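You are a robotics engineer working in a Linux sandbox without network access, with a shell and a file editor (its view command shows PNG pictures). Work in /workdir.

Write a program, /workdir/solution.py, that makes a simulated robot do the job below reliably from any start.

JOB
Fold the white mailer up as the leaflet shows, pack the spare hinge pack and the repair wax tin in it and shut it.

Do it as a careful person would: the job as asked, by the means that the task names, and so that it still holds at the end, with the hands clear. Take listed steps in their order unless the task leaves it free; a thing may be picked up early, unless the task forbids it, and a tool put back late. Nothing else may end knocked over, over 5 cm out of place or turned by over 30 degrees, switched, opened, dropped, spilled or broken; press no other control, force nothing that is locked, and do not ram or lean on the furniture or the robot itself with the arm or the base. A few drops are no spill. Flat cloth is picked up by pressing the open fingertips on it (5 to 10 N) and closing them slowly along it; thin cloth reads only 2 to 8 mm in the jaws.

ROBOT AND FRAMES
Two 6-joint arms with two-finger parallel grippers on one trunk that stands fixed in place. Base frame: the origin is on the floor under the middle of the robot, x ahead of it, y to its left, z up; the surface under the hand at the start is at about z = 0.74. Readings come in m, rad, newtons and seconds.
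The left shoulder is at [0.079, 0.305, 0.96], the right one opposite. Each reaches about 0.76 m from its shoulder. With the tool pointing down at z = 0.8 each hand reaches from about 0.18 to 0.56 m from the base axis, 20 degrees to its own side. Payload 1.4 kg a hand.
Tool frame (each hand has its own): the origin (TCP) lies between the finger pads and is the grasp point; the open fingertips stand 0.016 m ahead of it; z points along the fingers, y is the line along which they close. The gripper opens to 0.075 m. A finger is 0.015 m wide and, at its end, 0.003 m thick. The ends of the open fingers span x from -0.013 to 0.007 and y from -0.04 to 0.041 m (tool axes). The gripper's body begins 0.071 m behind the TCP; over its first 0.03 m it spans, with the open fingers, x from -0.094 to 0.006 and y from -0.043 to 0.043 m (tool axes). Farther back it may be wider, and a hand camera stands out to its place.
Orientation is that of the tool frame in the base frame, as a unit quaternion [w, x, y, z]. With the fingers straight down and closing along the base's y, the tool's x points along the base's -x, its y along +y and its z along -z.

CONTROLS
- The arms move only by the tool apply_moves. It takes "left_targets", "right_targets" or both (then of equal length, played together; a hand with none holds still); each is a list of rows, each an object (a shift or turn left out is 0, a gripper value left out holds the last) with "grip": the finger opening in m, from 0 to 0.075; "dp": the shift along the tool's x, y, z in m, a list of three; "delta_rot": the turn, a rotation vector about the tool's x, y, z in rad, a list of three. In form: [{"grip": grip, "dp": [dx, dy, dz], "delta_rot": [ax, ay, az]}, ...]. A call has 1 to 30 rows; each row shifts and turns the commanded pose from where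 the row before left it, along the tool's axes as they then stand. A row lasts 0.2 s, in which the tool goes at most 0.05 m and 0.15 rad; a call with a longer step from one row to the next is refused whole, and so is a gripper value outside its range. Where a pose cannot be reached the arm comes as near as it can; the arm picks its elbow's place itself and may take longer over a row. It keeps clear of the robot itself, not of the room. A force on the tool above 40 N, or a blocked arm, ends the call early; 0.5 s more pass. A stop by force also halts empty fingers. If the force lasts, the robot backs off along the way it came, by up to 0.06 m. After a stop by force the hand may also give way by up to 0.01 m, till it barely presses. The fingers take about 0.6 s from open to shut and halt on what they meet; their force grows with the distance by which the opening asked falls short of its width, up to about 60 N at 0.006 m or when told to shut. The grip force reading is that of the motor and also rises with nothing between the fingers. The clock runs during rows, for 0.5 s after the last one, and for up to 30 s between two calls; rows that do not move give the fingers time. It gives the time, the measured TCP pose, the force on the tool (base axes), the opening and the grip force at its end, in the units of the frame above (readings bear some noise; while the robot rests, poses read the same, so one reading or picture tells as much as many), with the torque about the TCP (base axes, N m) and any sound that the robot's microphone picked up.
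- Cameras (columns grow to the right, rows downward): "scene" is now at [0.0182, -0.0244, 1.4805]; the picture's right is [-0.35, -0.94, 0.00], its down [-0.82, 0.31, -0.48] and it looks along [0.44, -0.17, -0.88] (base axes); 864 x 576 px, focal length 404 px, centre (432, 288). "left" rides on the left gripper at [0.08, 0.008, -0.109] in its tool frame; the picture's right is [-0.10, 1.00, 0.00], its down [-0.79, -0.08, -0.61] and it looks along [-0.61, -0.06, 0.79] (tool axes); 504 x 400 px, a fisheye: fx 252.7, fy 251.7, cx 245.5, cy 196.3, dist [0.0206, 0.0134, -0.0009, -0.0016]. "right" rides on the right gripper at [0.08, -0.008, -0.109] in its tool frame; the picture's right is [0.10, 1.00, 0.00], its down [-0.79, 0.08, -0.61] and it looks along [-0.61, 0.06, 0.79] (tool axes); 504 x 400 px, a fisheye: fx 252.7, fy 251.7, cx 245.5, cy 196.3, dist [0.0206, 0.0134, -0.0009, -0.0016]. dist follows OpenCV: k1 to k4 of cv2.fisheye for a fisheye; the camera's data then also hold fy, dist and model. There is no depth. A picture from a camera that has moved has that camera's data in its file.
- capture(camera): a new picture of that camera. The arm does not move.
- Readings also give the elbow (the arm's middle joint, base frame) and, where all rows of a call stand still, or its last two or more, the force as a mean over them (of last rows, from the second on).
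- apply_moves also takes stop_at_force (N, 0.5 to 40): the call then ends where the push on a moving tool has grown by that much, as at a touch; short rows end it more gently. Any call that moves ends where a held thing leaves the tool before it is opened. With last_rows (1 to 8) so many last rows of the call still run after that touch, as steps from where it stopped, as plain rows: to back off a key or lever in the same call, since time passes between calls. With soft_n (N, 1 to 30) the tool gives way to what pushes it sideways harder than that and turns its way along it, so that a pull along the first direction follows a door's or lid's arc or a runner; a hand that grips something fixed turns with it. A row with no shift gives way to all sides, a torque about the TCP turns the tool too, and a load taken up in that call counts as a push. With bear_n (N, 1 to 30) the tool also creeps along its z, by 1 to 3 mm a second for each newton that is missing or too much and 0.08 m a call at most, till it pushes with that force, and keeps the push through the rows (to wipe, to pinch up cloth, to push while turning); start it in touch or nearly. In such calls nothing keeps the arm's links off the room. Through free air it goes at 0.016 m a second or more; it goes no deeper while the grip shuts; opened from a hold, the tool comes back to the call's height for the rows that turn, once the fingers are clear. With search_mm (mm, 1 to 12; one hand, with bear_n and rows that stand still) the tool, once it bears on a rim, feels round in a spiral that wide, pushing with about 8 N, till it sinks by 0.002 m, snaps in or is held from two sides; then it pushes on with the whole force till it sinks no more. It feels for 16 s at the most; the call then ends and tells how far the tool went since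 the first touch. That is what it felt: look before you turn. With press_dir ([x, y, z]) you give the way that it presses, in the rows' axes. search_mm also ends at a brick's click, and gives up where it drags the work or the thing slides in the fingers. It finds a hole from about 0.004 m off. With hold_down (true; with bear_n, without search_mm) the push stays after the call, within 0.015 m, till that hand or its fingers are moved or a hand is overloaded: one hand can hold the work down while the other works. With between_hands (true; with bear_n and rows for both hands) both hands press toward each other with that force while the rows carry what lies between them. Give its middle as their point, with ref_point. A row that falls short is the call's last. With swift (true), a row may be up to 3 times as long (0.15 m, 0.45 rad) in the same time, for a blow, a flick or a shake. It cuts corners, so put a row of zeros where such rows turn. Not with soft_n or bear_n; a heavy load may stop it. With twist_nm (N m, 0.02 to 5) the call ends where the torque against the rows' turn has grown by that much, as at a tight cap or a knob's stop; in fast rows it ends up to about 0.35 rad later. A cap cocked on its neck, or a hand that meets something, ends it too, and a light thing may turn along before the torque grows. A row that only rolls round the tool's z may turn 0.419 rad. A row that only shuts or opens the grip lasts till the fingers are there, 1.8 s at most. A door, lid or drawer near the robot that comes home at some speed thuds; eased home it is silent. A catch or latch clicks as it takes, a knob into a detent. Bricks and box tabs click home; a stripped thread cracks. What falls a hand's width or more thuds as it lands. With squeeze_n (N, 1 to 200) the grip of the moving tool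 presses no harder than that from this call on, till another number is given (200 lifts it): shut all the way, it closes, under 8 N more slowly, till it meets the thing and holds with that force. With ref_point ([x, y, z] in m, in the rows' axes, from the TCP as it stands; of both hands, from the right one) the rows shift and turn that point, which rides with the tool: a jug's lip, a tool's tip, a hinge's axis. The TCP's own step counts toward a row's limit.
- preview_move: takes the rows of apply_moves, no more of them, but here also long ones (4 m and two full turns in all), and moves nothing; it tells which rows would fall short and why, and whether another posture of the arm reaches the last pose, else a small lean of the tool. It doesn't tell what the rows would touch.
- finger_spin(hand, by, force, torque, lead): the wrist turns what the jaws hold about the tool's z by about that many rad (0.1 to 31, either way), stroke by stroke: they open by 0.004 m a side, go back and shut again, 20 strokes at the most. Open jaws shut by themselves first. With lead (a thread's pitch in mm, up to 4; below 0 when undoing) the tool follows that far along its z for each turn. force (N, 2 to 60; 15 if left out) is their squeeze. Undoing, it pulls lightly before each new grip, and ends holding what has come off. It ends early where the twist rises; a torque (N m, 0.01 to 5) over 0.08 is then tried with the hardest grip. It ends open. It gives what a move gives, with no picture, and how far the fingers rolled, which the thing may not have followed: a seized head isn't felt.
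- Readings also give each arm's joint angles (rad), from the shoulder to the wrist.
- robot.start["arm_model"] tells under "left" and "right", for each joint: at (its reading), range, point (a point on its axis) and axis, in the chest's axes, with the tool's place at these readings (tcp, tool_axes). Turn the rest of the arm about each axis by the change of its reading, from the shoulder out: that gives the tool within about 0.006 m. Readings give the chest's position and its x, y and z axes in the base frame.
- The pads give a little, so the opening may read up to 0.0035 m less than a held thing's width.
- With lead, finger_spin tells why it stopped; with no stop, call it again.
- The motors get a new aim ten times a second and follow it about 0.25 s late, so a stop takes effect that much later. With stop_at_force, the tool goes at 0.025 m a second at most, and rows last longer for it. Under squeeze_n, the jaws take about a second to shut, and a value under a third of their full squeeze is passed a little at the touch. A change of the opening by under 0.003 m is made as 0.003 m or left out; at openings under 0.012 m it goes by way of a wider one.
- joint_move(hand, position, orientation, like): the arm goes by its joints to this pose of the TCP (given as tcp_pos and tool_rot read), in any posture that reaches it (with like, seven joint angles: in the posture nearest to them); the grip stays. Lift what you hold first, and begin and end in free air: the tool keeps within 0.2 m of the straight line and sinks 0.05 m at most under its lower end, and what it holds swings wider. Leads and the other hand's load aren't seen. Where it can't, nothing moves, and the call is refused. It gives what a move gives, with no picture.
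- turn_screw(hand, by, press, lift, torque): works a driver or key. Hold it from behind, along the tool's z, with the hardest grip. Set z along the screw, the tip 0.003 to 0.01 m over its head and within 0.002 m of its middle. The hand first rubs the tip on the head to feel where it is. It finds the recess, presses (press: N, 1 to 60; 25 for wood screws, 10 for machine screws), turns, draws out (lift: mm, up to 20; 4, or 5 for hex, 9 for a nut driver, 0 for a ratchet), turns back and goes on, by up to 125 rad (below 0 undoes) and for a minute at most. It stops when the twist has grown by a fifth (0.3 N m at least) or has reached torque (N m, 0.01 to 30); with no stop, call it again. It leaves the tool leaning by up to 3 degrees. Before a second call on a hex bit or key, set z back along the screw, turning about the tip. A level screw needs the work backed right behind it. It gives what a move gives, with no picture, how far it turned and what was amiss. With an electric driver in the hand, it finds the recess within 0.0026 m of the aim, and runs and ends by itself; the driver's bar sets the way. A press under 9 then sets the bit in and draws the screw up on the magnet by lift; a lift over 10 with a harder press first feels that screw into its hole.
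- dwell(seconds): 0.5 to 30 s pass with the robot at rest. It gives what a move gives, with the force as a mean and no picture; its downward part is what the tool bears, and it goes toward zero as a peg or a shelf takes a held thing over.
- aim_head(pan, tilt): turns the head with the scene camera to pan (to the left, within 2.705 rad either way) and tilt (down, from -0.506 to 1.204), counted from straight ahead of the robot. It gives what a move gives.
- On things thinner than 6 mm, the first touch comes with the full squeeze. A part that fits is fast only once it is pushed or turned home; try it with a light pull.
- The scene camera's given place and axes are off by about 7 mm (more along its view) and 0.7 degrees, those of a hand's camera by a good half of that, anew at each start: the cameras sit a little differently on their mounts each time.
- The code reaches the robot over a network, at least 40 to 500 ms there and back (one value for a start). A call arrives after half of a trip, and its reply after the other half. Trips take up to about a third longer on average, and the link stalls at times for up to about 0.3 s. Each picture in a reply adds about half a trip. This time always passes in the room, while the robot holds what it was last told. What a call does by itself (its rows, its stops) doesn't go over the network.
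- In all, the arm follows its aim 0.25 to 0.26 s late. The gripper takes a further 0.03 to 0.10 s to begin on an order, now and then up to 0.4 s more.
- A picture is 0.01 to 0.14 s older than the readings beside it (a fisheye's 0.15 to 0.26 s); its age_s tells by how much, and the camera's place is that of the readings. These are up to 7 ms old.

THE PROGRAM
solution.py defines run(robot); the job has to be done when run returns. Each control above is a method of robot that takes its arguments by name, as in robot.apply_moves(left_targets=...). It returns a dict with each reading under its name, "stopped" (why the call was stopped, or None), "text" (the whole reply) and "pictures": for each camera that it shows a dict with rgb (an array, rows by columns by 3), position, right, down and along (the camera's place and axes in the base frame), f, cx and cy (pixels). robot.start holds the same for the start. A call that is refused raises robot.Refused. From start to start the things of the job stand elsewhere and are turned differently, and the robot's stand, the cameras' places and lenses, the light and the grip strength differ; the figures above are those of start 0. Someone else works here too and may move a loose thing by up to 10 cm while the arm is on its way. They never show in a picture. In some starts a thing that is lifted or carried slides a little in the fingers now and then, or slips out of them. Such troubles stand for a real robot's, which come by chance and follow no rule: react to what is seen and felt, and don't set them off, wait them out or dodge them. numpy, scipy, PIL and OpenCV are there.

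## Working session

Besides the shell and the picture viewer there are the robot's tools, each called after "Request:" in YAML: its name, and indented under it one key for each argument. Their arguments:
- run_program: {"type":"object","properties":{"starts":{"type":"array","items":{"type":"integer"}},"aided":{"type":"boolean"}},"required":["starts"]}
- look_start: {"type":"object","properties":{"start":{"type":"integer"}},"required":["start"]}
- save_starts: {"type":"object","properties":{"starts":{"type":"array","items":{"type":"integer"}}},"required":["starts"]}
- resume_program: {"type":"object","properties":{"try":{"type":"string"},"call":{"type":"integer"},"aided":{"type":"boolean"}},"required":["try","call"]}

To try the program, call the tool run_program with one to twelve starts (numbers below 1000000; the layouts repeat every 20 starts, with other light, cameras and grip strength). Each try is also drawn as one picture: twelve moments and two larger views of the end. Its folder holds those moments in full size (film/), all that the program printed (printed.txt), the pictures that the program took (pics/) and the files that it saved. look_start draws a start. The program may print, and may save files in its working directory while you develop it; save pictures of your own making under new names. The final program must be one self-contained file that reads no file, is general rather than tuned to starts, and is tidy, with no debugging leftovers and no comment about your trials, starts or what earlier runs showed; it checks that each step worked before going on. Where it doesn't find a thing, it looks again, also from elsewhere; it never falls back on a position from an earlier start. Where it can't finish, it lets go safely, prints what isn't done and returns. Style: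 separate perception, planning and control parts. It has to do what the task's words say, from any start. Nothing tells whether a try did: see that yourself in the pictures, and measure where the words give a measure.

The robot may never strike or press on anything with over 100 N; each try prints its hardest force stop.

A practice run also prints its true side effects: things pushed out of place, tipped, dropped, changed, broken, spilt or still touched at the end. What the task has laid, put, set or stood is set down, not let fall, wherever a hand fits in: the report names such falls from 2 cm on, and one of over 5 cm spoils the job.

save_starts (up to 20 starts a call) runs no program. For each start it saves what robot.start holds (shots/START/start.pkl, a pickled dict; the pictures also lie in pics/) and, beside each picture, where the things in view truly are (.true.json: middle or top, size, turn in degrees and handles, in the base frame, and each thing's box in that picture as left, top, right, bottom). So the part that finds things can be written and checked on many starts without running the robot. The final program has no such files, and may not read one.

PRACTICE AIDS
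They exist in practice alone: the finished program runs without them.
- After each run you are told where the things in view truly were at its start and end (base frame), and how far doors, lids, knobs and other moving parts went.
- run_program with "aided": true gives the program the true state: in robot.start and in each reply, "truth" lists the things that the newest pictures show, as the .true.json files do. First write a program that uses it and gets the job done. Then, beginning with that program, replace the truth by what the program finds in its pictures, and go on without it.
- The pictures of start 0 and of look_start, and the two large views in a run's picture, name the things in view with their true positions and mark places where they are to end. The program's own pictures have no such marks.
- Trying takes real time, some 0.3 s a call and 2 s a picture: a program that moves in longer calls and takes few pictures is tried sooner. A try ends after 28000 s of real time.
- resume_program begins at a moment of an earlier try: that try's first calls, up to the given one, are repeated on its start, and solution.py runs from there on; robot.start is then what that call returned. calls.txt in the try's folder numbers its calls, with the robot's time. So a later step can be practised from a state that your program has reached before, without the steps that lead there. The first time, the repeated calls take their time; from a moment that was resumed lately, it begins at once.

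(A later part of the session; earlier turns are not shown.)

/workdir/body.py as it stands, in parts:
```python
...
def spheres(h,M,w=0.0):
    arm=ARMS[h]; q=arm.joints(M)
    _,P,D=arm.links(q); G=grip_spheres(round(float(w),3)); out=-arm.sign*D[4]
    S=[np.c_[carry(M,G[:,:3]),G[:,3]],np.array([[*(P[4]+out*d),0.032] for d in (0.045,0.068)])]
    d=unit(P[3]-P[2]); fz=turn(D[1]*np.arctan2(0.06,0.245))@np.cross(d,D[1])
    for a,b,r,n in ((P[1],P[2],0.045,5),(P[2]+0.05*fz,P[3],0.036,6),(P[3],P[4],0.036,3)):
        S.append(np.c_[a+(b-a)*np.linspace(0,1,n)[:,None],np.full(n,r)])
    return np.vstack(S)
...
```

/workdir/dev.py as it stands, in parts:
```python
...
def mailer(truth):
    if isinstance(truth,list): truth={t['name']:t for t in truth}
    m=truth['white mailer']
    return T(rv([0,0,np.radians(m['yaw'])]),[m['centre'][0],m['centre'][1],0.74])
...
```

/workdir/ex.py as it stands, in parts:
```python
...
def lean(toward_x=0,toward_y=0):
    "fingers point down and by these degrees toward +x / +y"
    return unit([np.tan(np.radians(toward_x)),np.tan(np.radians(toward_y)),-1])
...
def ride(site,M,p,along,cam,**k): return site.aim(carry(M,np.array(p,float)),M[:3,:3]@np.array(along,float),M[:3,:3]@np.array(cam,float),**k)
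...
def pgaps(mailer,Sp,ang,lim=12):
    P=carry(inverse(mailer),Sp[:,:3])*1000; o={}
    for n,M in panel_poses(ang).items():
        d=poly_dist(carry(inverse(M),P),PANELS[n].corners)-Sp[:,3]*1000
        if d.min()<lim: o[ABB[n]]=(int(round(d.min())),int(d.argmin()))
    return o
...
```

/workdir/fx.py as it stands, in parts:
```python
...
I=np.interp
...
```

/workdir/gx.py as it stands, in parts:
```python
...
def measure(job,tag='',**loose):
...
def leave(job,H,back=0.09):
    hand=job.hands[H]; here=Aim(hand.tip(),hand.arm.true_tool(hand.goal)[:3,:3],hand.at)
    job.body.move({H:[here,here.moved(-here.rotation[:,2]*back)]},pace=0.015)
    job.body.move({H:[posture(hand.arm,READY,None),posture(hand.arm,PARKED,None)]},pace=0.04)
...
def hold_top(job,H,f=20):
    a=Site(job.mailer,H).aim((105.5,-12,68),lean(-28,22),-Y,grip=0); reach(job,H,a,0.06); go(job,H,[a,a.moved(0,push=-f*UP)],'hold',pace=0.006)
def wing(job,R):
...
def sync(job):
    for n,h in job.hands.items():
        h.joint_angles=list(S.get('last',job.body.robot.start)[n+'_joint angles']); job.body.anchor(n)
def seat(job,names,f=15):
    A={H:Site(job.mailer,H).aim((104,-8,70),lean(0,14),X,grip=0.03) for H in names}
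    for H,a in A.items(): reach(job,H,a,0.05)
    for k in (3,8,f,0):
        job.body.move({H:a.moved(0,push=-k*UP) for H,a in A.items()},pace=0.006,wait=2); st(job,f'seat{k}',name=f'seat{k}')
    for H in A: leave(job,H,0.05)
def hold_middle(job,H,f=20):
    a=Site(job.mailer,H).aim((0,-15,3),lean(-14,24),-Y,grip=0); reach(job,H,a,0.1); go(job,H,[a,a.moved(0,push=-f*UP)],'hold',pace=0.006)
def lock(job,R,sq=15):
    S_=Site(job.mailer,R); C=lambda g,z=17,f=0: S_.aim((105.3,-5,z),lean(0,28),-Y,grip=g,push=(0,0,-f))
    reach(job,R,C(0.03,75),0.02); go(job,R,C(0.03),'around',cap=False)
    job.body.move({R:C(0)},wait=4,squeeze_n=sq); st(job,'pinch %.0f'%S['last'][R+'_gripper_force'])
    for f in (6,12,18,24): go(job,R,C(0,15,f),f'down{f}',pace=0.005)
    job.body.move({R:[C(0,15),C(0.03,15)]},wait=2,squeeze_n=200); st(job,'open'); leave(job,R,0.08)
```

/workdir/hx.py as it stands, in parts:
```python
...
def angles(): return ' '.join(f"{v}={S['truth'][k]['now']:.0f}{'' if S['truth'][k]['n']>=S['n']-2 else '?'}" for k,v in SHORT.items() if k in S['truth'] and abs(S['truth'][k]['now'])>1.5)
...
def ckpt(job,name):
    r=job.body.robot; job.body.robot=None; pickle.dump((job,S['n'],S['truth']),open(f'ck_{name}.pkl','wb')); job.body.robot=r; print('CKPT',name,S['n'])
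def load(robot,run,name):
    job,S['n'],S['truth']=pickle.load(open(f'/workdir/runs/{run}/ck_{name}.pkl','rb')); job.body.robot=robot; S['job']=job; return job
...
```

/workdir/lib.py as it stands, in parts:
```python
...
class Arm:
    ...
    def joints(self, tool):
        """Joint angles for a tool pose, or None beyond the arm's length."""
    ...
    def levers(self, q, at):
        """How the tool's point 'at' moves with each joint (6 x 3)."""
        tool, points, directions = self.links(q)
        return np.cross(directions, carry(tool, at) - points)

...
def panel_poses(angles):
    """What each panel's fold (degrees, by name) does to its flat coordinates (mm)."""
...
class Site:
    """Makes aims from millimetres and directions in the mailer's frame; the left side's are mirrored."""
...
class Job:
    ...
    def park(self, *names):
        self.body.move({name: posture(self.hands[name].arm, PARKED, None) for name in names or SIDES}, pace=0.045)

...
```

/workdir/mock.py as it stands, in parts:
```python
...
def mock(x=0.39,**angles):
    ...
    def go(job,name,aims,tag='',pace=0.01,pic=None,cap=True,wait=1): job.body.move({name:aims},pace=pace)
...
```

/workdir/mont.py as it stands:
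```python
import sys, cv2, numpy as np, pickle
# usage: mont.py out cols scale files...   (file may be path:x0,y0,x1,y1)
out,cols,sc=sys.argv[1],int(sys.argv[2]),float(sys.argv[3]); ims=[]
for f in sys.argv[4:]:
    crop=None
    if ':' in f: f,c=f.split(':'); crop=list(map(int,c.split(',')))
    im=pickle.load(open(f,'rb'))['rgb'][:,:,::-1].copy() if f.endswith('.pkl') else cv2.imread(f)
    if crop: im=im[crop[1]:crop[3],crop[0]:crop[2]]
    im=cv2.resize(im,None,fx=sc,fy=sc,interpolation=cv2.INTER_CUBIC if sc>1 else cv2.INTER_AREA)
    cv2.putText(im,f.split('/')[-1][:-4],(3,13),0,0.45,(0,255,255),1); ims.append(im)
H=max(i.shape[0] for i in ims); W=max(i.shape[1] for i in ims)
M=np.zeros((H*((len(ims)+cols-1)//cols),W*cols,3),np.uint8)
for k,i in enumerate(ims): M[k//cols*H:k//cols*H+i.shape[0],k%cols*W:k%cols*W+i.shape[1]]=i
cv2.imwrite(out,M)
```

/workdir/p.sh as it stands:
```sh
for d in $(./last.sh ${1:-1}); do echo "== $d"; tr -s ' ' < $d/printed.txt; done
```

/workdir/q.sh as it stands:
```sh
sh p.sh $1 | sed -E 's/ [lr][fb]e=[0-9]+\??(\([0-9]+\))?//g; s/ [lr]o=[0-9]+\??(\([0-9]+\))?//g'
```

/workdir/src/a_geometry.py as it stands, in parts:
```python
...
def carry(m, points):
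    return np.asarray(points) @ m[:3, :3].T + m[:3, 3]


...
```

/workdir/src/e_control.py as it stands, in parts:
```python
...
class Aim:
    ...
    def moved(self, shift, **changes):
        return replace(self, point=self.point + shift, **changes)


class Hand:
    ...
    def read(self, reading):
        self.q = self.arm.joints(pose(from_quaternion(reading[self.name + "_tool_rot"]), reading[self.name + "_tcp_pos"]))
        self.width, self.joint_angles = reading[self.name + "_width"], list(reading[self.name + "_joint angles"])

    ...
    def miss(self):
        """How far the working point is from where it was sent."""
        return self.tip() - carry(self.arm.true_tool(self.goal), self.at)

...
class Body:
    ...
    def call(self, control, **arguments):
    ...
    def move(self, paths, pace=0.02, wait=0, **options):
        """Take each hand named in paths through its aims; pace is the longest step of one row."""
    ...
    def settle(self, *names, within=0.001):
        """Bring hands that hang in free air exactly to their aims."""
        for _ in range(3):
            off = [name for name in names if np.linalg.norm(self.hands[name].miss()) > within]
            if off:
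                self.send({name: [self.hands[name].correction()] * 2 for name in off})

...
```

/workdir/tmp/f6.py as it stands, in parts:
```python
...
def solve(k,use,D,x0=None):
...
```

```bash
cd /workdir; cat > tmp/t5.py <<'E'
import sys; sys.path.insert(0,'/workdir')
from mock import *
box=dict(front=88,right_front_ear=90,left_front_ear=90,right_back_ear=90,left_back_ear=90,**{f'{s}_{p}':90 for s in SIDES for p in('outer','top','inner')})
for x in (0.39,0.43):
 job=mock(x,back=89,**box); S_=Site(job.mailer); arm=job.hands['right'].arm
 for d,side in ((20,1),(50,-1),(70,-1),(80,-1),(90,1),(90,-1),(100,1),(100,-1)):
   for L0 in (0,):
    o=[]
    for T in (0,30,60,80,95,110):
        ang={**job.angles,'lid':L0,'tuck':T}; M=panel_poses(ang)['tuck']
        a=ride(S_,M,(68,260.8+36,1.5),(-sin(d),-cos(d),0),side*np.array([cos(d),-sin(d),0]),grip=0)
        q=arm.joints(a.tool)
        if q is None: o.append('--'); continue
        m=np.minimum(q-JOINT_LOW,JOINT_HIGH-q); Sp=body.spheres('right',a.tool); g=pgaps(job.mailer,Sp,ang,8); g.pop('T',0)
        o.append(f"q{m.argmin()+1}:{m.min():.2f} "+' '.join(f'{k}{v[0]}' for k,v in g.items()))
    print(x,d,side,L0,'|'.join(o))
E
python tmp/t5.py
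```

```text
0.39 20 1 0 q4:0.03 |q4:0.93 |q3:0.67 |q3:0.41 |q4:-0.28 |q4:-0.77 
0.39 50 -1 0 q6:0.24 |q6:0.25 |q6:0.34 |q4:0.26 |q4:-0.19 |q4:-0.55 
0.39 70 -1 0 q6:0.16 |q6:0.22 |q6:0.34 rw5|q4:0.32 rw1|q4:0.01 rw-1|q4:-0.26 rw-1
0.39 80 -1 0 q6:-0.10 rw4|q6:0.07 rw-4|q5:0.25 rw-6|q5:0.26 rw-2|q4:0.13 rw-1|q4:-0.08 rw-4
0.39 90 1 0 q5:0.09 |q5:0.10 |q5:0.11 |q4:0.11 |q4:0.03 |q4:-0.04 
0.39 90 -1 0 q6:-1.07 L6 rw-2|q6:-0.58 L6 rw-12|q6:-0.05 L5 rw-4|q5:0.09 L5 rw-5|q5:0.09 L4 rw-4|q5:0.09 L3 rw-7
0.39 100 1 0 q4:-0.68 |q4:-1.07 |q4:-1.68 |q4:-1.17 |q4:-0.42 |q6:-0.16 rw3
0.39 100 -1 0 q4:-0.74 L-1 rw-16|q4:-0.96 L-2 rw-14|q4:-1.97 L-2 rw-9|q4:-1.57 L-3 rw-8|q4:-0.73 L-4 rw-7|q5:0.03 L-5 rw-7
0.43 20 1 0 --|q4:0.90 |q3:0.78 |q4:0.45 |q4:-0.18 |q4:-0.64 
0.43 50 -1 0 q6:0.26 |q6:0.28 |q6:0.36 |q4:0.35 |q4:-0.06 |q4:-0.41 
0.43 70 -1 0 q6:0.18 |q6:0.24 |q6:0.35 rw5|q4:0.43 rw1|q4:0.13 rw-1|q4:-0.14 rw-1
0.43 80 -1 0 q6:-0.05 rw4|q6:0.09 rw-4|q5:0.24 rw-6|q5:0.25 rw-2|q4:0.24 rw-1|q4:0.03 rw-4
0.43 90 1 0 q5:0.08 |q5:0.09 |q5:0.10 |q5:0.10 |q5:0.10 |q4:0.09 
0.43 90 -1 0 q6:-1.07 L6 rw-2|q6:-0.58 L6 rw-12|q6:-0.05 L5 rw-4|q5:0.08 L5 rw-5|q5:0.08 L4 rw-4|q5:0.08 L3 rw-7
0.43 100 1 0 q4:-0.59 |q4:-0.99 |q4:-1.74 |q4:-1.23 |q4:-0.61 |q6:-0.02 rw3
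0.43 100 -1 0 q4:-0.63 L-1 rw-16|q4:-0.85 L-2 rw-14|q4:-2.10 L-2 rw-9|--|--|q4:-0.26 L-5 rw-7
```

```bash
cd /workdir; cat >> gx.py <<'E'
def follow(job,R,steps,limit,within=0.003,tries=3):
    extra=np.zeros(3); h=job.hands[R]
    for t,aim in steps:
        for _ in range(tries):
            go(job,R,aim.moved(0,push=aim.push+extra),f'{t} P{np.round(job.mailer[:3,:3].T@(aim.push+extra),1).tolist()}',pace=0.008,pic=f'd{S["n"]}')
            J=h.arm.levers(h.goal,h.at); miss=h.miss()
            extra=extra-0.8*np.linalg.solve(J.T@(J/STIFFNESS[:,None]),miss); extra*=min(1,limit/np.linalg.norm(extra))
            if np.linalg.norm(miss)<within: break
def tuck(job,R,top=85):
    S_=Site(job.mailer,R); d=58; A=job.angles
    def G(T,g,back=0,f=0):
        M=panel_poses({'back':A['back'],'lid':A['lid'],'tuck':T})['tuck']
        return ride(S_,M,(66+back*sin(d),260.8+32+back*cos(d),1.5),(-sin(d),-cos(d),0),(-cos(d),sin(d),0),grip=g,push=(0,f,0))
    T0=A['tuck']; job.body.move({R:[G(T0,0.05,90).moved(0,free=True),G(T0,0.05,20),G(T0,0.05)]},pace=0.03,wait=1); job.body.settle(R,within=0.002)
    go(job,R,G(T0,0),'pinch',wait=3,pic='t0')
    for Ts in ((15,30),(45,60),(72,top)): go(job,R,[G(T,0,f=I(T,[0,90],[0,2.5])) for T in Ts],Ts[-1],pace=0.008,pic=f't{Ts[-1]}')
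    go(job,R,[G(65,0),G(48,0),G(45,0.035),G(45,0.035,70)],'off',pace=0.012); job.park(R)
def close(job,R,x=-45,b=44):
    S_=Site(job.mailer,R); A=job.angles; T0=A['tuck']
    def W(L,T,off=0,f=1):
        M=panel_poses({'back':I(L,[0,15],[A['back'],91]),'lid':L,'tuck':T})['tuck']; F=f*min(T-T0+6,0.4*T+12)*0.008/(b/1000)
        return S_.aim(carry(M,(x,260.8+b,-2-off)),lean(I(L,[0,50],[-38,-28]),I(L,[0,60],[8,26])),X,grip=0,push=M[:3,2]*F)
    first=W(0,T0,12,0); job.body.move({R:[first.moved(S_.way((0.1,-0.03,0.05)),free=True),first.moved(UP*0.03),first]},pace=0.03); go(job,R,first,'before',pic='c0')
    follow(job,R,[((L,T),W(L,T)) for L,T in ((5,T0+5),(18,T0+10),(32,T0+14),(45,68),(50,80),(54,95),(58,108),(65,108),(72,106))],8)
    last=W(72,106,25,0); go(job,R,[W(72,106,0,0),last,last.moved(UP*0.05)],'off',pic='in')
    P=lambda L,f: S_.aim(carry(panel_poses({'back':90,'lid':L})['lid'],(0,248,0)),lean(-20,12),X,grip=0,push=(0,0,-f))
    go(job,R,[P(72,0).moved(UP*0.03),P(72,0)],'above',pace=0.015)
    for L,f in ((80,5),(90,7),(92,14),(92,0)): go(job,R,P(L,f),(L,f),pace=0.006,pic=f'l{L}{f}')
    leave(job,R,0.06)
E
cat > tmp/t4.py <<'E'
import sys; sys.path.insert(0,'/workdir')
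from mock import *
LIM[0]=12
box=dict(front=88,right_front_ear=90,left_front_ear=90,right_back_ear=90,left_back_ear=90,right_wing=92,left_wing=92,**{f'{s}_{p}':90 for s in SIDES for p in('outer','top','inner')})
job=mock(0.39,back=88,**box)
hold_middle(job,'left'); IGN.add('T'); tuck(job,'right'); leave(job,'left'); job.angles['tuck']=47
hold_top(job,'left'); close(job,'right')
E
python tmp/t4.py
```

```text
   hold_top:115 | l:lt=-1(f4@1/7)
   close:167 follow:148 | r:F=-3(f4@1/2)
   close:168 | r:F=-3(f4@0/12)
```

```bash
cd /workdir; python - <<'E'
s=open('gx.py').read()
s=s.replace("(58,108),(65,108),(72,106))],8)","(57,108),(62,108),(67,107))],8)").replace("last=W(72,106,25,0); go(job,R,[W(72,106,0,0),last,last.moved(UP*0.05)],'off',pic='in')","last=W(67,107,25,0).moved(UP*0.008); go(job,R,[W(67,107,0,0),last,last.moved(UP*0.06)],'off',pic='in')").replace("[P(72,0).moved(UP*0.03),P(72,0)]","[P(67,0).moved(UP*0.025),P(67,0)]")
s=s.replace("def lock(job,R,sq=15)","def lock(job,R,sq=12)").replace("for f in (6,12,18,24): go(job,R,C(0,15,f),f'down{f}',pace=0.005)","go(job,R,C(0,15,18),'down',pace=0.005,wait=2)")
s=s.replace("for k in (3,8,f,0):","for k in (f,0):").replace("def seat(job,names,f=15)","def seat(job,names,f=20)")
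open('gx.py','w').write(s)
E
cat > solution.py <<'E'
import sys; sys.path.insert(0,'/workdir')
from gx import *
@guard
def run(robot):
    job=load(robot,'055_start11','packed'); sync(job)
    lock(job,'left'); seat(job,['left']); seat(job,['right']); measure(job)
    for R in ('left','right'):
        hold_middle(job,OTHER[R]); wing(job,R); job.angles[R+' wing']=92
        if R=='left': leave(job,OTHER[R])
        measure(job)
    tuck(job,'right'); leave(job,'left'); job.angles['tuck']=47; measure(job,tuck=(20,80))
    sync(job); ckpt(job,'tuck')
E
```

```text
(no output)
```

Request:
resume_program:
  try: "055_start11"
  call: 487
  aided: true

```text
start 11: the program ran to its end; ended at 1099 s after 110 calls; force stops 0; side effects: none; picture: runs/060_start11/film.png
truly, at the start (base frame, m): white mailer middle [0.395, 0.06, 0.741], turned -97.0 degrees; spare hinge pack middle [0.352, 0.373, 0.75], turned -128.0 degrees; white mailer inside top [0.399, 0.06, 0.743], turned -97.0 degrees; repair wax tin middle [0.491, -0.223, 0.749], turned -63.0 degrees; white mailer left front ear middle [0.315, 0.207, 0.741], turned to -0.0 degrees (shut 90.0, open 0.0); white mailer front wall middle [0.297, 0.073, 0.741], turned to 0.0 degrees (shut 90.0, open 0.0); white mailer left outer wall middle [0.413, 0.2, 0.741], turned to 0.0 degrees (shut 90.0, open 0.0); white mailer left wall top middle [0.418, 0.236, 0.741], turned to 0.0 degrees (shut 90.0, open 0.0); white mailer left inner wall middle [0.422, 0.271, 0.741], turned to 0.0 degrees (shut 90.0, open 0.0); white mailer left back ear middle [0.509, 0.181, 0.741], turned to 0.0 degrees (shut 90.0, open 0.0); white mailer right front ear middle [0.28, -0.061, 0.741], turned to -0.0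 degrees (shut 90.0, open 0.0); white mailer back wall middle [0.493, 0.048, 0.741], turned to -0.0 degrees (shut 90.0, open 0.0); white mailer right outer wall middle [0.376, -0.079, 0.741], turned to 0.0 degrees (shut 90.0, open 0.0); white mailer right inner wall middle [0.367, -0.15, 0.741], turned to 0.0 degrees (shut 90.0, open 0.0); white mailer right wall top middle [0.372, -0.115, 0.741], turned to 0.0 degrees (shut 90.0, open 0.0); white mailer right back ear middle [0.474, -0.086, 0.741], turned to 0.0 degrees (shut 90.0, open 0.0)
truly, at the end (base frame, m): white mailer middle [0.392, -0.006, 0.741], turned -95.0 degrees; spare hinge pack middle [0.397, 0.033, 0.753], turned 175.0 degrees; white mailer inside top [0.396, -0.006, 0.743], turned -95.0 degrees; repair wax tin middle [0.401, -0.04, 0.752], turned -81.0 degrees; white mailer right wall top middle [0.383, -0.111, 0.807], turned to 89.2 degrees (shut 90.0, open 0.0); white mailer right lid wing middle [0.428, -0.105, 0.873], turned to 92.8 degrees (shut 90.0, open 0.0)
truly, parts that move: white mailer left front ear turns from 90 (shut) to 0 (open) degrees: -0 at the start, -0 to -0 on the way, -0 at the end; white mailer front wall turns from 90 (shut) to 0 (open) degrees: 0 at the start, 0 to 89.5 on the way, 89.5 at the end; white mailer left outer wall turns from 90 (shut) to 0 (open) degrees: 0 at the start, 0 to 90 on the way, 89.6 at the end; white mailer left wall top turns from 90 (shut) to 0 (open) degrees: 0 at the start, 0 to 89.7 on the way, 88.6 at the end; white mailer left inner wall turns from 90 (shut) to 0 (open) degrees: 0 at the start, 0 to 110.1 on the way, 90.8 at the end; white mailer left back ear turns from 90 (shut) to 0 (open) degrees: 0 at the start, 0 to 0 on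 the way, 0 at the end; white mailer right front ear turns from 90 (shut) to 0 (open) degrees: -0 at the start, -0 to 89.6 on the way, 89.6 at the end; white mailer back wall turns from 90 (shut) to 0 (open) degrees: -0 at the start, -0 to 91.2 on the way, 89.2 at the end
```

```bash
cd /workdir; sh q.sh | sed -E 's/ [lr]i=[0-9]+\??//g'
```

```text
== /workdir/runs/060_start11
494 around F[0.3,0.8,1.5] L[-108,-7,16]m[-2,-2,-1]w30.4 | 
496 pinch 21 L[-106,-6,16]m[-1,-1,-1]w8.8 | F=87 B=86 lt=70? rt=80 @386,-2,741,-92
498 down F[-0.4,-1.5,22.7] L[-108,-8,14]m[-3,-3,-1]w8.8 | F=87 B=86 lt=70? rt=80 @386,-2,741,-92
 ! 499 heard: click, click
500 open L[-107,-7,13]m[-1,-3,-2]w29.8 | F=87 B=87 lt=70? rt=80 @386,-2,741,-92
506 seat20 L[-104,-16,70]m[0,-8,0]w29.6 | F=88 B=87 lt=90 rt=80 @386,-2,741,-92
508 seat0 L[-102,-12,74]m[2,-4,4]w30.0 | F=88 B=88 lt=90 rt=80 @386,-2,741,-92
 ! 514 heard: click, click
515 seat20 R[106,-16,67]m[2,-8,-3]w29.4 | F=89 B=89 lt=89 rt=89 @386,-2,741,-92
517 seat0 R[105,-11,72]m[1,-3,2]w30.0 | F=89 B=89 lt=89 rt=89 @386,-2,741,-92
520 M 389,3,-92.4 (true 386,-2,-92) ok0.82 F=89 B=89 rt=85(89) lw=3 lt=85
527 hold F[2.5,-5.3,25.6] R[6,-22,-1]m[6,-7,-4] | F=89 B=89 lt=89 rt=89 @386,-2,741,-92
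530 before F[1.1,-4.5,0.5] L[-138,87,123]m[2,-1,-3] | F=89 B=89 lt=89 rt=89 @386,-2,741,-92
532 30 F[-3.0,7.1,-1.8] L[-141,49,124]m[-2,-1,-3]w13.7 | F=89 B=91 L=8 lt=89 lw=12 rt=89 @386,-2,741,-92
534 60 F[-4.8,5.7,-1.4] L[-123,32,127]m[-1,0,-1]w55.6 | F=89 B=91 L=6 lt=89 lw=56 rt=89 @386,-2,741,-92
536 90 F[-3.4,3.5,-2.1] L[-97,23,127]m[1,-2,-1]w61.5 | F=89 B=91 lt=89 lw=100 rt=89 @386,-2,741,-92
538 120 F[-2.1,3.4,-1.9] L[-77,30,128]m[0,0,0]w45.8 | F=89 B=90 L=-2 lt=89 lw=126 rt=89 @386,-2,741,-92
540 150 F[-2.0,-5.0,1.2] L[-62,44,126]m[-2,-2,-2]w27.1 | F=89 B=90 lt=89 lw=150 rt=89 @386,-2,741,-92
542 160 F[-2.1,-5.8,0.8] L[-59,52,126]m[-3,-1,-1]w20.2 | F=89 B=90 L=-2 lt=89 lw=159 rt=89 @386,-2,741,-92
544 170 F[-0.6,-6.2,0.3] L[-56,59,126]m[-2,-1,-1]w13.4 | F=89 B=90 L=-2 lt=89 lw=168 rt=89 @386,-2,741,-92
546 off F[0.9,0.2,-1.6] L[-163,6,158]m[-1,1,0]w69.9 | F=89 B=90 lt=89 lw=93 rt=89 @386,-2,741,-92
550 M 389,3,-92.4 (true 386,-2,-92) ok0.76 F=89 B=89 rt=85(89) lw=93 lt=85
556 hold F[-4.9,-5.3,26.2] L[-4,-15,3]m[-4,0,0] | F=89 B=90 lt=89 lw=93 rt=89 @387,-2,741,-92
559 before F[1.4,5.8,-1.5] R[138,89,124]m[-2,-1,-2] | F=90 B=90 lt=89 lw=93 rt=89 @387,-2,741,-92
561 30 F[3.4,6.1,-1.5] R[140,50,127]m[1,-1,-1]w13.7 | F=90 B=91 L=8 lt=89 lw=93 rt=89 rw=11 @387,-2,741,-92
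563 60 F[4.1,5.4,-1.4] R[122,33,129]m[1,1,0]w55.6 | F=90 B=91 L=6 lt=89 lw=93 rt=89 rw=55 @387,-2,741,-92
565 90 F[3.1,5.3,-1.9] R[100,27,129]m[1,1,0]w61.3 | F=90 B=91 lt=89 lw=93 rt=89 rw=96 @387,-2,741,-92
567 120 F[2.0,3.9,-2.2] R[77,32,129]m[0,0,0]w45.6 | F=90 B=90 L=-2 lt=89 lw=93? rt=89 rw=125 @387,-2,741,-92
569 150 F[2.4,-6.1,1.7] R[63,45,127]m[3,-2,-1]w26.9 | F=90 B=89 L=-2 lt=89 lw=93? rt=89 rw=149 @387,-2,741,-92
571 160 F[2.3,-5.7,2.2] R[58,54,128]m[2,0,0]w19.9 | F=90 B=89 L=-3 lt=89 lw=93? rt=89 rw=159 @387,-2,741,-92
573 170 F[1.9,-4.9,1.1] R[56,61,128]m[3,0,0]w13.0 | F=90 B=89 L=-3 lt=89 lw=93? rt=89 rw=168 @387,-2,741,-92
575 off F[-1.2,-1.0,-2.0] R[161,8,160]m[-1,2,1]w69.7 | F=90 B=89 lt=89 lw=93 rt=89 rw=93 @387,-2,741,-92
577 M 390,2,-92.3 (true 387,-2,-92) ok0.62 F=89(90) B=88(89) rw=94(93) rt=85(89)(90) lw=93(93) lt=85(89)(91)
583 pinch F[-0.1,0.3,0.2] R[67,74,226]m[1,-1,-1]w2.1 | F=90 B=89 L=-2 lt=89 lw=93? rt=89 rw=93 @387,-2,741,-92
585 30 F[1.3,2.3,0.8] R[67,56,224]m[1,-5,0]w2.1 | F=90 B=89 T=24 lt=89 lw=93? rt=89 rw=93 @387,-2,741,-92
 ! 586 the left forearm leant on something, up to 13 N
587 60 F[-0.7,3.4,4.1] R[68,54,215]m[2,5,2]w2.7 | F=90 B=88 T=55 lt=89 lw=93? rt=89 rw=93 @388,-3,741,-93
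 ! 588 the left forearm leant on something, up to 14 N
589 85 F[0.8,3.2,2.2] R[73,56,200]m[7,13,0]w2.1 | F=90 B=87 L=-4 T=86 lt=89 lw=93? rt=89 rw=93 @392,-6,741,-95
 ! 590 the left forearm leant on something, up to 8 N
591 off F[-1.7,2.7,-0.6] R[126,27,247]m[1,-2,0]w35.5 | F=90 B=89 T=45 lt=89 lw=93? rt=89 rw=93 @392,-6,741,-95
595 M 395,-1,-95.6 (true 392,-6,-95) ok0.68 F=89 B=90 T=46 rw=95(93) rt=85(89) lw=94 lt=84
CKPT tuck 597
 
```

```bash
cd /workdir
python mont.py tmp/m.png 3 1.6 runs/060_start11/t30.pkl:290,90,600,330 runs/060_start11/t85.pkl:290,90,600,330 runs/060_start11/m595.pkl:290,90,600,330
```

```text
(no output)
```

View /workdir/tmp/m.png

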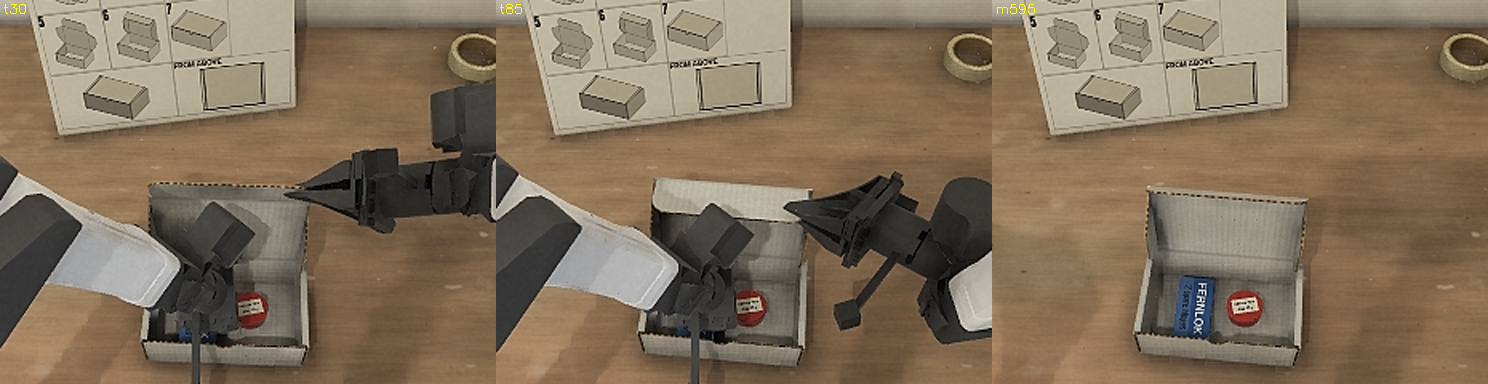

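```bash
cd /workdir; cat > solution.py <<'E'
import sys; sys.path.insert(0,'/workdir')
from gx import *
@guard
def run(robot):
    job=load(robot,'060_start11','tuck')
    hold_top(job,'left',22); close(job,'right'); leave(job,'left',0.05); st(job,'end',name='end'); job.body.call('dwell',seconds=10); st(job,'end')
E
sed -i 's/$/ | sed -E "s, [lr]i=[0-9]+\\??,,g; s, [lr]t=(8[5-9]|90)\\??,,g"/' q.sh; cat q.sh
```

```text
sh p.sh $1 | sed -E 's/ [lr][fb]e=[0-9]+\??(\([0-9]+\))?//g; s/ [lr]o=[0-9]+\??(\([0-9]+\))?//g' | sed -E "s, [lr]i=[0-9]+\??,,g; s, [lr]t=(8[5-9]|90)\??,,g"
```

Request:
resume_program:
  try: "060_start11"
  call: 597
  aided: true

```text
start 11: the program ran to its end; ended at 1210 s after 79 calls; force stops 0; side effects: none; picture: runs/061_start11/film.png
truly, at the start (base frame, m): white mailer middle [0.395, 0.06, 0.741], turned -97.0 degrees; spare hinge pack middle [0.352, 0.373, 0.75], turned -128.0 degrees; white mailer inside top [0.399, 0.06, 0.743], turned -97.0 degrees; repair wax tin middle [0.491, -0.223, 0.749], turned -63.0 degrees; white mailer left front ear middle [0.315, 0.207, 0.741], turned to -0.0 degrees (shut 90.0, open 0.0); white mailer front wall middle [0.297, 0.073, 0.741], turned to 0.0 degrees (shut 90.0, open 0.0); white mailer left outer wall middle [0.413, 0.2, 0.741], turned to 0.0 degrees (shut 90.0, open 0.0); white mailer left wall top middle [0.418, 0.236, 0.741], turned to 0.0 degrees (shut 90.0, open 0.0); white mailer left inner wall middle [0.422, 0.271, 0.741], turned to 0.0 degrees (shut 90.0, open 0.0); white mailer left back ear middle [0.509, 0.181, 0.741], turned to 0.0 degrees (shut 90.0, open 0.0); white mailer right front ear middle [0.28, -0.061, 0.741], turned to -0.0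 degrees (shut 90.0, open 0.0); white mailer back wall middle [0.493, 0.048, 0.741], turned to -0.0 degrees (shut 90.0, open 0.0); white mailer right outer wall middle [0.376, -0.079, 0.741], turned to 0.0 degrees (shut 90.0, open 0.0); white mailer right inner wall middle [0.367, -0.15, 0.741], turned to 0.0 degrees (shut 90.0, open 0.0); white mailer right wall top middle [0.372, -0.115, 0.741], turned to 0.0 degrees (shut 90.0, open 0.0); white mailer right back ear middle [0.474, -0.086, 0.741], turned to 0.0 degrees (shut 90.0, open 0.0)
truly, at the end (base frame, m): white mailer middle [0.394, -0.008, 0.741], turned -96.0 degrees; spare hinge pack middle [0.398, 0.031, 0.753], turned 175.0 degrees; white mailer inside top [0.398, -0.008, 0.743], turned -96.0 degrees; repair wax tin middle [0.402, -0.042, 0.752], turned -81.0 degrees; white mailer right lid wing middle [0.403, -0.105, 0.858], turned to 92.8 degrees (shut 90.0, open 0.0); white mailer right wall top middle [0.384, -0.113, 0.807], turned to 89.2 degrees (shut 90.0, open 0.0)
truly, parts that move: white mailer left front ear turns from 90 (shut) to 0 (open) degrees: -0 at the start, -0 to -0 on the way, -0 at the end; white mailer front wall turns from 90 (shut) to 0 (open) degrees: 0 at the start, 0 to 89.5 on the way, 89.2 at the end; white mailer left outer wall turns from 90 (shut) to 0 (open) degrees: 0 at the start, 0 to 90.4 on the way, 89.6 at the end; white mailer left wall top turns from 90 (shut) to 0 (open) degrees: 0 at the start, 0 to 89.7 on the way, 88.5 at the end; white mailer left inner wall turns from 90 (shut) to 0 (open) degrees: 0 at the start, 0 to 110.1 on the way, 90.8 at the end; white mailer left back ear turns from 90 (shut) to 0 (open) degrees: 0 at the start, 0 to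 0 on the way, 0 at the end; white mailer right front ear turns from 90 (shut) to 0 (open) degrees: -0 at the start, -0 to 89.6 on the way, 89.6 at the end; white mailer back wall turns from 90 (shut) to 0 (open) degrees: -0 at the start, -0 to 91.2 on the way, 89.5 at the end
```

```bash
cd /workdir; sh q.sh
```

```text
== /workdir/runs/061_start11
601 hold F[-5.3,-6.3,26.5] L[-110,-15,67]m[-4,-3,-1] | F=90 B=89 T=45 lw=93 rw=93 @393,-7,741,-95
605 before F[-2.5,4.0,2.1] R[-45,48,242]m[0,1,4] | F=90 B=89 T=45 lw=93 rw=93 @393,-7,741,-95
607 (5,np.float64(50.94929640315524)) P[-0.0,-1.1,-1.7] F[-1.7,4.5,3.1] R[-43,17,219]m[2,-4,-4] | F=90 B=91 L=8 T=52 lw=93 rw=93 @393,-7,741,-95
609 (5,np.float64(50.94929640315524)) P[-0.2,-0.7,-1.4] F[-1.6,3.9,1.5] R[-43,18,219]m[2,-3,-4] | F=90 B=91 L=8 T=52 lw=93 rw=93 @393,-7,741,-95
611 (5,np.float64(50.94929640315524)) P[-0.4,-0.5,-1.1] F[-1.0,3.4,0.9] R[-43,18,219]m[2,-2,-4] | F=90 B=91 L=8 T=52 lw=93 rw=93 @393,-7,741,-95
613 (18,np.float64(55.94929640315524)) P[-0.6,0.0,-1.9] F[-3.1,3.7,2.2] R[-46,-13,207]m[-1,6,3] | F=90 B=91 L=16 T=61 lw=93 rw=93 @393,-7,741,-95
615 (18,np.float64(55.94929640315524)) P[-0.5,-0.7,-1.9] F[-0.9,2.4,1.0] R[-46,-14,206]m[-1,5,2] | F=90 B=91 L=16 T=61 lw=93 rw=93 @393,-7,741,-95
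617 (18,np.float64(55.94929640315524)) P[-0.3,-1.3,-1.9] F[-3.4,4.2,1.1] R[-46,-14,206]m[-1,4,2] | F=90 B=91 L=16 T=61 lw=93 rw=93 @393,-7,741,-95
619 (32,np.float64(59.94929640315524)) P[-0.1,-0.9,-2.7] F[-4.1,3.7,1.5] R[-46,-54,171]m[-1,-5,-5] | F=90 B=91 L=36 T=61 lw=93 rw=93 @393,-7,741,-95
621 (32,np.float64(59.94929640315524)) P[0.6,-0.8,-1.6] F[-4.9,3.3,1.6] R[-45,-52,173]m[0,-3,-3] | F=90 B=91 L=35 T=61 lw=93? rw=93 @393,-7,741,-95
623 (32,np.float64(59.94929640315524)) P[1.0,-0.7,-0.9] F[-4.2,2.7,0.9] R[-45,-52,174]m[0,-3,-2] | F=90 B=91 L=34 T=61 lw=93? rw=93 @393,-7,741,-95
625 (45,68) P[1.2,1.4,-1.6] F[-1.0,-0.4,4.6] R[-44,-67,143]m[1,3,2] | F=90 B=91 L=46 T=61 lw=93? rw=93 @393,-7,741,-95
627 (45,68) P[0.9,1.2,-2.0] F[0.8,-0.5,3.6] R[-44,-67,142]m[1,2,1] | F=90 B=91 L=46 T=61? lw=93? rw=93 @393,-7,741,-95
629 (50,80) P[0.8,3.6,-2.9] F[0.1,-1.9,3.6] R[-43,-67,122]m[2,4,0] | F=90 B=91 L=52 T=61? lw=93? rw=93 @393,-7,741,-95
631 (50,80) P[0.7,2.9,-2.5] F[-0.6,-1.7,3.8] R[-43,-68,120]m[2,3,-1] | F=90 B=91 L=52 T=61? lw=93? rw=93 @393,-7,741,-95
633 (50,80) P[1.0,2.0,-1.6] F[0.5,-1.1,3.1] R[-44,-68,120]m[1,3,-2] | F=90 B=91 L=53 T=61? lw=93? rw=93 @394,-7,741,-95
635 (54,95) P[1.4,4.2,0.3] F[-0.7,-4.8,4.3] R[-44,-57,114]m[1,9,10] | F=90 B=90 L=52 T=61? lw=93? rw=93 @394,-7,741,-95
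637 (54,95) P[0.0,4.1,-2.1] F[-0.4,-3.6,4.8] R[-44,-56,109]m[1,10,5] | F=90 B=90 L=49 T=61? lw=93? rw=93 @394,-7,741,-95
639 (54,95) P[-0.1,2.6,-2.3] F[0.4,-3.4,4.1] R[-44,-57,107]m[1,9,3] | F=90 B=90 L=48 T=61? lw=93? rw=93 @394,-8,741,-95
641 (57,108) P[0.1,2.8,0.5] F[0.5,-0.4,2.2] R[-46,-43,102]m[-1,16,8] | F=90 B=90 L=28 T=60 lw=93? rw=93 @394,-8,741,-95
643 (57,108) P[0.2,2.1,0.1] F[-0.9,-0.6,2.8] R[-47,-42,102]m[-2,16,9] | F=90 B=90 L=28 T=61 lw=93? rw=93 @394,-8,741,-95
645 (57,108) P[0.4,2.0,-0.4] F[-0.9,-1.3,2.3] R[-45,-43,100]m[0,16,7] | F=90 B=90 L=28 T=62 lw=93? rw=93 @394,-8,741,-95
647 (62,108) P[0.5,2.2,0.3] F[0.4,0.0,2.2] R[-45,-47,90]m[0,13,8] | F=90 B=90 L=31 T=66 lw=93? rw=93 @394,-8,741,-95
649 (62,108) P[0.1,2.0,-0.5] F[-0.7,-1.2,2.5] R[-45,-47,89]m[0,13,7] | F=90 B=90 L=31 T=67 lw=93? rw=93 @394,-8,741,-95
651 (62,108) P[-0.0,2.0,-0.8] F[-0.2,0.2,2.6] R[-45,-48,88]m[0,13,6] | F=90 B=90 L=31 T=67 lw=93? rw=93 @394,-8,741,-95
653 (67,107) P[0.0,2.0,-0.1] F[-0.3,0.7,3.7] R[-45,-49,80]m[0,13,8] | F=90 B=90 L=33 T=73 lw=93? rw=93 @394,-8,741,-95
655 (67,107) P[-0.4,1.9,-0.9] F[0.3,-0.2,2.5] R[-45,-49,78]m[0,13,7] | F=90 B=90 L=33 T=73 lw=93? rw=93 @394,-8,741,-95
657 (67,107) P[-0.4,1.9,-1.1] F[-1.0,0.0,1.9] R[-45,-50,77]m[0,12,6] | F=90 B=90 L=33 T=73 lw=93? rw=93 @394,-8,741,-95
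659 off F[-0.8,-0.2,-3.0] R[-44,-85,144]m[1,2,2] | F=90 B=90 L=30 T=60 lw=93? rw=93 @394,-8,741,-95
661 above F[-0.0,-1.8,2.7] R[1,-44,112]m[1,-4,-2] | F=90 B=90 L=21 T=63 lw=93 rw=93 @394,-8,741,-95
663 (80,5) F[-0.2,-0.8,3.6] R[7,-59,77]m[7,-11,-11] | F=90 B=89 L=29 T=85 lw=93 rw=93 @394,-8,741,-95
665 (90,7) F[-0.1,-0.7,7.2] R[8,-59,59]m[8,-9,-9] | F=89 B=89 L=34 T=103 lw=93 rw=93 @394,-8,741,-95
667 (92,14) F[-2.8,0.8,10.8] R[10,-58,50]m[10,-8,-14] | F=88 B=89 L=36 T=110 lw=93 rw=93 @394,-8,741,-95
669 (92,0) F[1.1,-0.6,1.4] R[9,-55,52]m[9,-5,-12] | F=88 B=89? L=36 T=110 lw=93 rw=93 @394,-8,741,-95
674 end | F=88? B=89? L=36? T=110? lw=93? rw=93 @394,-8,741,-96
676 end | F=88? B=89? L=36? T=110? lw=93? rw=93 @394,-8,741,-96
 
```

```bash
cd /workdir
cat >> gx.py <<'E'
def close(job,R,x=-10):
    S_=Site(job.mailer,R); A=job.angles; T0=A['tuck']
    def W(L,T,tilt,off=0,f=1):
        P=panel_poses({'back':I(L,[0,15],[A['back'],91]),'lid':L,'tuck':T}); front=carry(P['tuck'],(x,260.8+42,-1-off))
        way=np.array([0,cos(tilt),sin(tilt)]); n=P['lid'][:3,2]
        g=min(72,(carry(P['lid'],(0,200,-1))-front)@n/(way@n)) if L>20 else 72
        side=I(L,[0,50],[32,22])
        return S_.aim(front,np.cross(way,X)*cos(side)-X*sin(side),X,grip=g/1000,finger=-Y,push=f*np.array([0,I(L,[30,58],[-0.5,1.5]),-I(L,[0,50],[1.5,3])]))
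    first=W(0,T0,0,15,0); job.body.move({R:[first.moved(S_.way((0.1,-0.02,0.05)),free=True),first.moved(UP*0.03),first]},pace=0.03); go(job,R,first,'before',pic='c0')
    for L,T,tilt in ((5,T0+5,0),(18,T0+10,0),(32,T0+14,0),(45,68,3),(52,82,12),(55,96,20),(57,110,26),(62,110,28),(68,110,28)):
        go(job,R,W(L,T,tilt),(L,int(T)),pace=0.008,pic=f'c{L}')
    P=lambda L,f,tilt: S_.aim(carry(panel_poses({'back':90,'lid':L})['lid'],(x,232,-1)),lean(-22,tilt),X,grip=0.072,finger=Y,push=(0,0,-f))
    for L,f,tilt in ((68,3,20),(78,5,10),(90,7,5),(92,14,5),(92,0,5)): go(job,R,P(L,f,tilt),(L,f),pace=0.006,pic=f'l{L}{f}')
    leave(job,R,0.06)
E
python tmp/t4.py
```

```text
   hold_top:115 | l:lt=-1(f4@1/7)
   close:181 | rq=5(q4)
```

Request:
resume_program:
  try: "060_start11"
  call: 597
  aided: true

```text
start 11: the program ran to its end; ended at 1178 s after 43 calls; force stops 0; side effects: none; picture: runs/062_start11/film.png
truly, at the start (base frame, m): white mailer middle [0.395, 0.06, 0.741], turned -97.0 degrees; spare hinge pack middle [0.352, 0.373, 0.75], turned -128.0 degrees; white mailer inside top [0.399, 0.06, 0.743], turned -97.0 degrees; repair wax tin middle [0.491, -0.223, 0.749], turned -63.0 degrees; white mailer left front ear middle [0.315, 0.207, 0.741], turned to -0.0 degrees (shut 90.0, open 0.0); white mailer front wall middle [0.297, 0.073, 0.741], turned to 0.0 degrees (shut 90.0, open 0.0); white mailer left outer wall middle [0.413, 0.2, 0.741], turned to 0.0 degrees (shut 90.0, open 0.0); white mailer left wall top middle [0.418, 0.236, 0.741], turned to 0.0 degrees (shut 90.0, open 0.0); white mailer left inner wall middle [0.422, 0.271, 0.741], turned to 0.0 degrees (shut 90.0, open 0.0); white mailer left back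 ear middle [0.509, 0.181, 0.741], turned to 0.0 degrees (shut 90.0, open 0.0); white mailer right front ear middle [0.28, -0.061, 0.741], turned to -0.0 degrees (shut 90.0, open 0.0); white mailer back wall middle [0.493, 0.048, 0.741], turned to -0.0 degrees (shut 90.0, open 0.0); white mailer right outer wall middle [0.376, -0.079, 0.741], turned to 0.0 degrees (shut 90.0, open 0.0); white mailer right inner wall middle [0.367, -0.15, 0.741], turned to 0.0 degrees (shut 90.0, open 0.0); white mailer right wall top middle [0.372, -0.115, 0.741], turned to 0.0 degrees (shut 90.0, open 0.0); white mailer right back ear middle [0.474, -0.086, 0.741], turned to 0.0 degrees (shut 90.0, open 0.0)
truly, at the end (base frame, m): white mailer middle [0.394, -0.007, 0.741], turned -95.0 degrees; white mailer right wall top middle [0.384, -0.112, 0.807], turned to 89.2 degrees (shut 90.0, open 0.0)
truly, parts that move: white mailer left front ear turns from 90 (shut) to 0 (open) degrees: -0 at the start, -0 to -0 on the way, -0 at the end; white mailer front wall turns from 90 (shut) to 0 (open) degrees: 0 at the start, 0 to 90.3 on the way, 90.3 at the end; white mailer left outer wall turns from 90 (shut) to 0 (open) degrees: 0 at the start, 0 to 90.4 on the way, 89.6 at the end; white mailer left wall top turns from 90 (shut) to 0 (open) degrees: 0 at the start, 0 to 88.6 on the way, 88.5 at the end; white mailer left inner wall turns from 90 (shut) to 0 (open) degrees: 0 at the start, 0 to 90.8 on the way, 90.8 at the end; white mailer left back ear turns from 90 (shut) to 0 (open) degrees: 0 at the start, 0 to 0 on the way, 0 at the end; white mailer right front ear turns from 90 (shut) to 0 (open) degrees: -0 at the start, -0 to -0 on the way, -0 at the end; white mailer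 back wall turns from 90 (shut) to 0 (open) degrees: -0 at the start, -0 to 91.2 on the way, 91 at the end
```

```bash
cd /workdir; sh q.sh
```

```text
== /workdir/runs/062_start11
601 hold F[-5.0,-5.7,26.2] L[-110,-14,67]m[-5,-2,-1] | F=90 B=89 T=45 lw=93 rw=93 @393,-7,741,-96
605 before F[-3.9,7.1,3.2] R[-11,50,236]m[-1,0,-2]w72.5 | F=90 B=89 T=45 lw=93 rw=93 @393,-7,741,-96
607 (5,50) F[-4.2,7.2,3.9] R[-8,23,218]m[2,1,-3]w72.5 | F=90 B=91 L=8 T=49 lw=93 rw=93 @393,-7,741,-96
609 (18,55) F[-3.6,6.2,2.5] R[-8,-12,200]m[2,5,-2]w72.5 | F=90 B=91 L=8 T=54 lw=93 rw=93 @393,-7,741,-96
611 (32,59) F[-3.5,4.9,1.9] R[-8,-45,173]m[2,2,-2]w44.7 | F=90 B=91 L=35 T=61 lw=93 rw=93 @393,-7,741,-96
613 (45,68) F[-4.5,3.3,2.5] R[-8,-70,140]m[2,-3,-2]w55.9 | F=90 B=91 L=49 T=61 lw=93? rw=93 @393,-7,741,-96
615 (52,82) F[-4.7,1.0,1.7] R[-7,-78,112]m[3,-8,-5]w58.8 | F=90 B=91 L=59 T=67 lw=93? rw=93? @393,-7,741,-96
617 (55,96) F[-3.6,-1.2,1.9] R[-6,-78,96]m[4,-14,-7]w56.3 | F=90 B=91 L=65 T=71 lw=93? rw=93? @393,-7,741,-96
619 (57,110) F[-3.8,-1.0,1.6] R[-5,-74,85]m[5,-18,-9]w50.8 | F=90 B=90 L=70 T=76 lw=93? rw=93? @393,-7,741,-96
621 (62,110) F[-0.6,-4.5,4.4] R[-5,-76,74]m[5,-18,-9]w50.8 | F=90 B=90 L=76 T=74 lw=93? rw=93? @393,-7,741,-95
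623 (68,110) F[-0.7,-5.0,3.7] R[-6,-77,62]m[4,-18,-9]w55.2 | F=90 B=90 L=82 T=72 lw=93? rw=93? @394,-7,741,-95
625 (68,3) F[0.0,-0.2,-2.7] R[-5,-33,96]m[5,-7,-10]w72.5 | F=90 B=90 L=76 T=49 lw=93? rw=93? @394,-7,741,-95
627 (78,5) F[1.9,-1.9,1.4] R[-4,-38,80]m[6,-6,-10]w72.5 | F=90 B=91 L=84 T=45 lw=93? rw=93? @394,-7,741,-95
629 (90,7) F[4.8,-5.4,11.6] R[-3,-39,74]m[7,-4,5]w72.2 | F=90 B=91 L=87 T=34 lw=93? rw=93? @394,-7,741,-95
631 (92,14) F[2.6,-3.7,23.4] R[-2,-40,71]m[8,-6,5]w72.2 | F=90 B=91 L=88 T=25 lw=93? rw=93? @394,-7,741,-95
633 (92,0) F[3.5,-3.2,13.8] R[-3,-38,73]m[7,-4,7]w72.0 | F=90 B=91 L=88 T=24 lw=93? rw=93? @394,-7,741,-95
638 end | F=90? B=91? L=88? T=24? lw=93? rw=93? @394,-7,741,-95
640 end | F=90? B=91? L=88? T=24? lw=93? rw=93? @394,-7,741,-95
 
```

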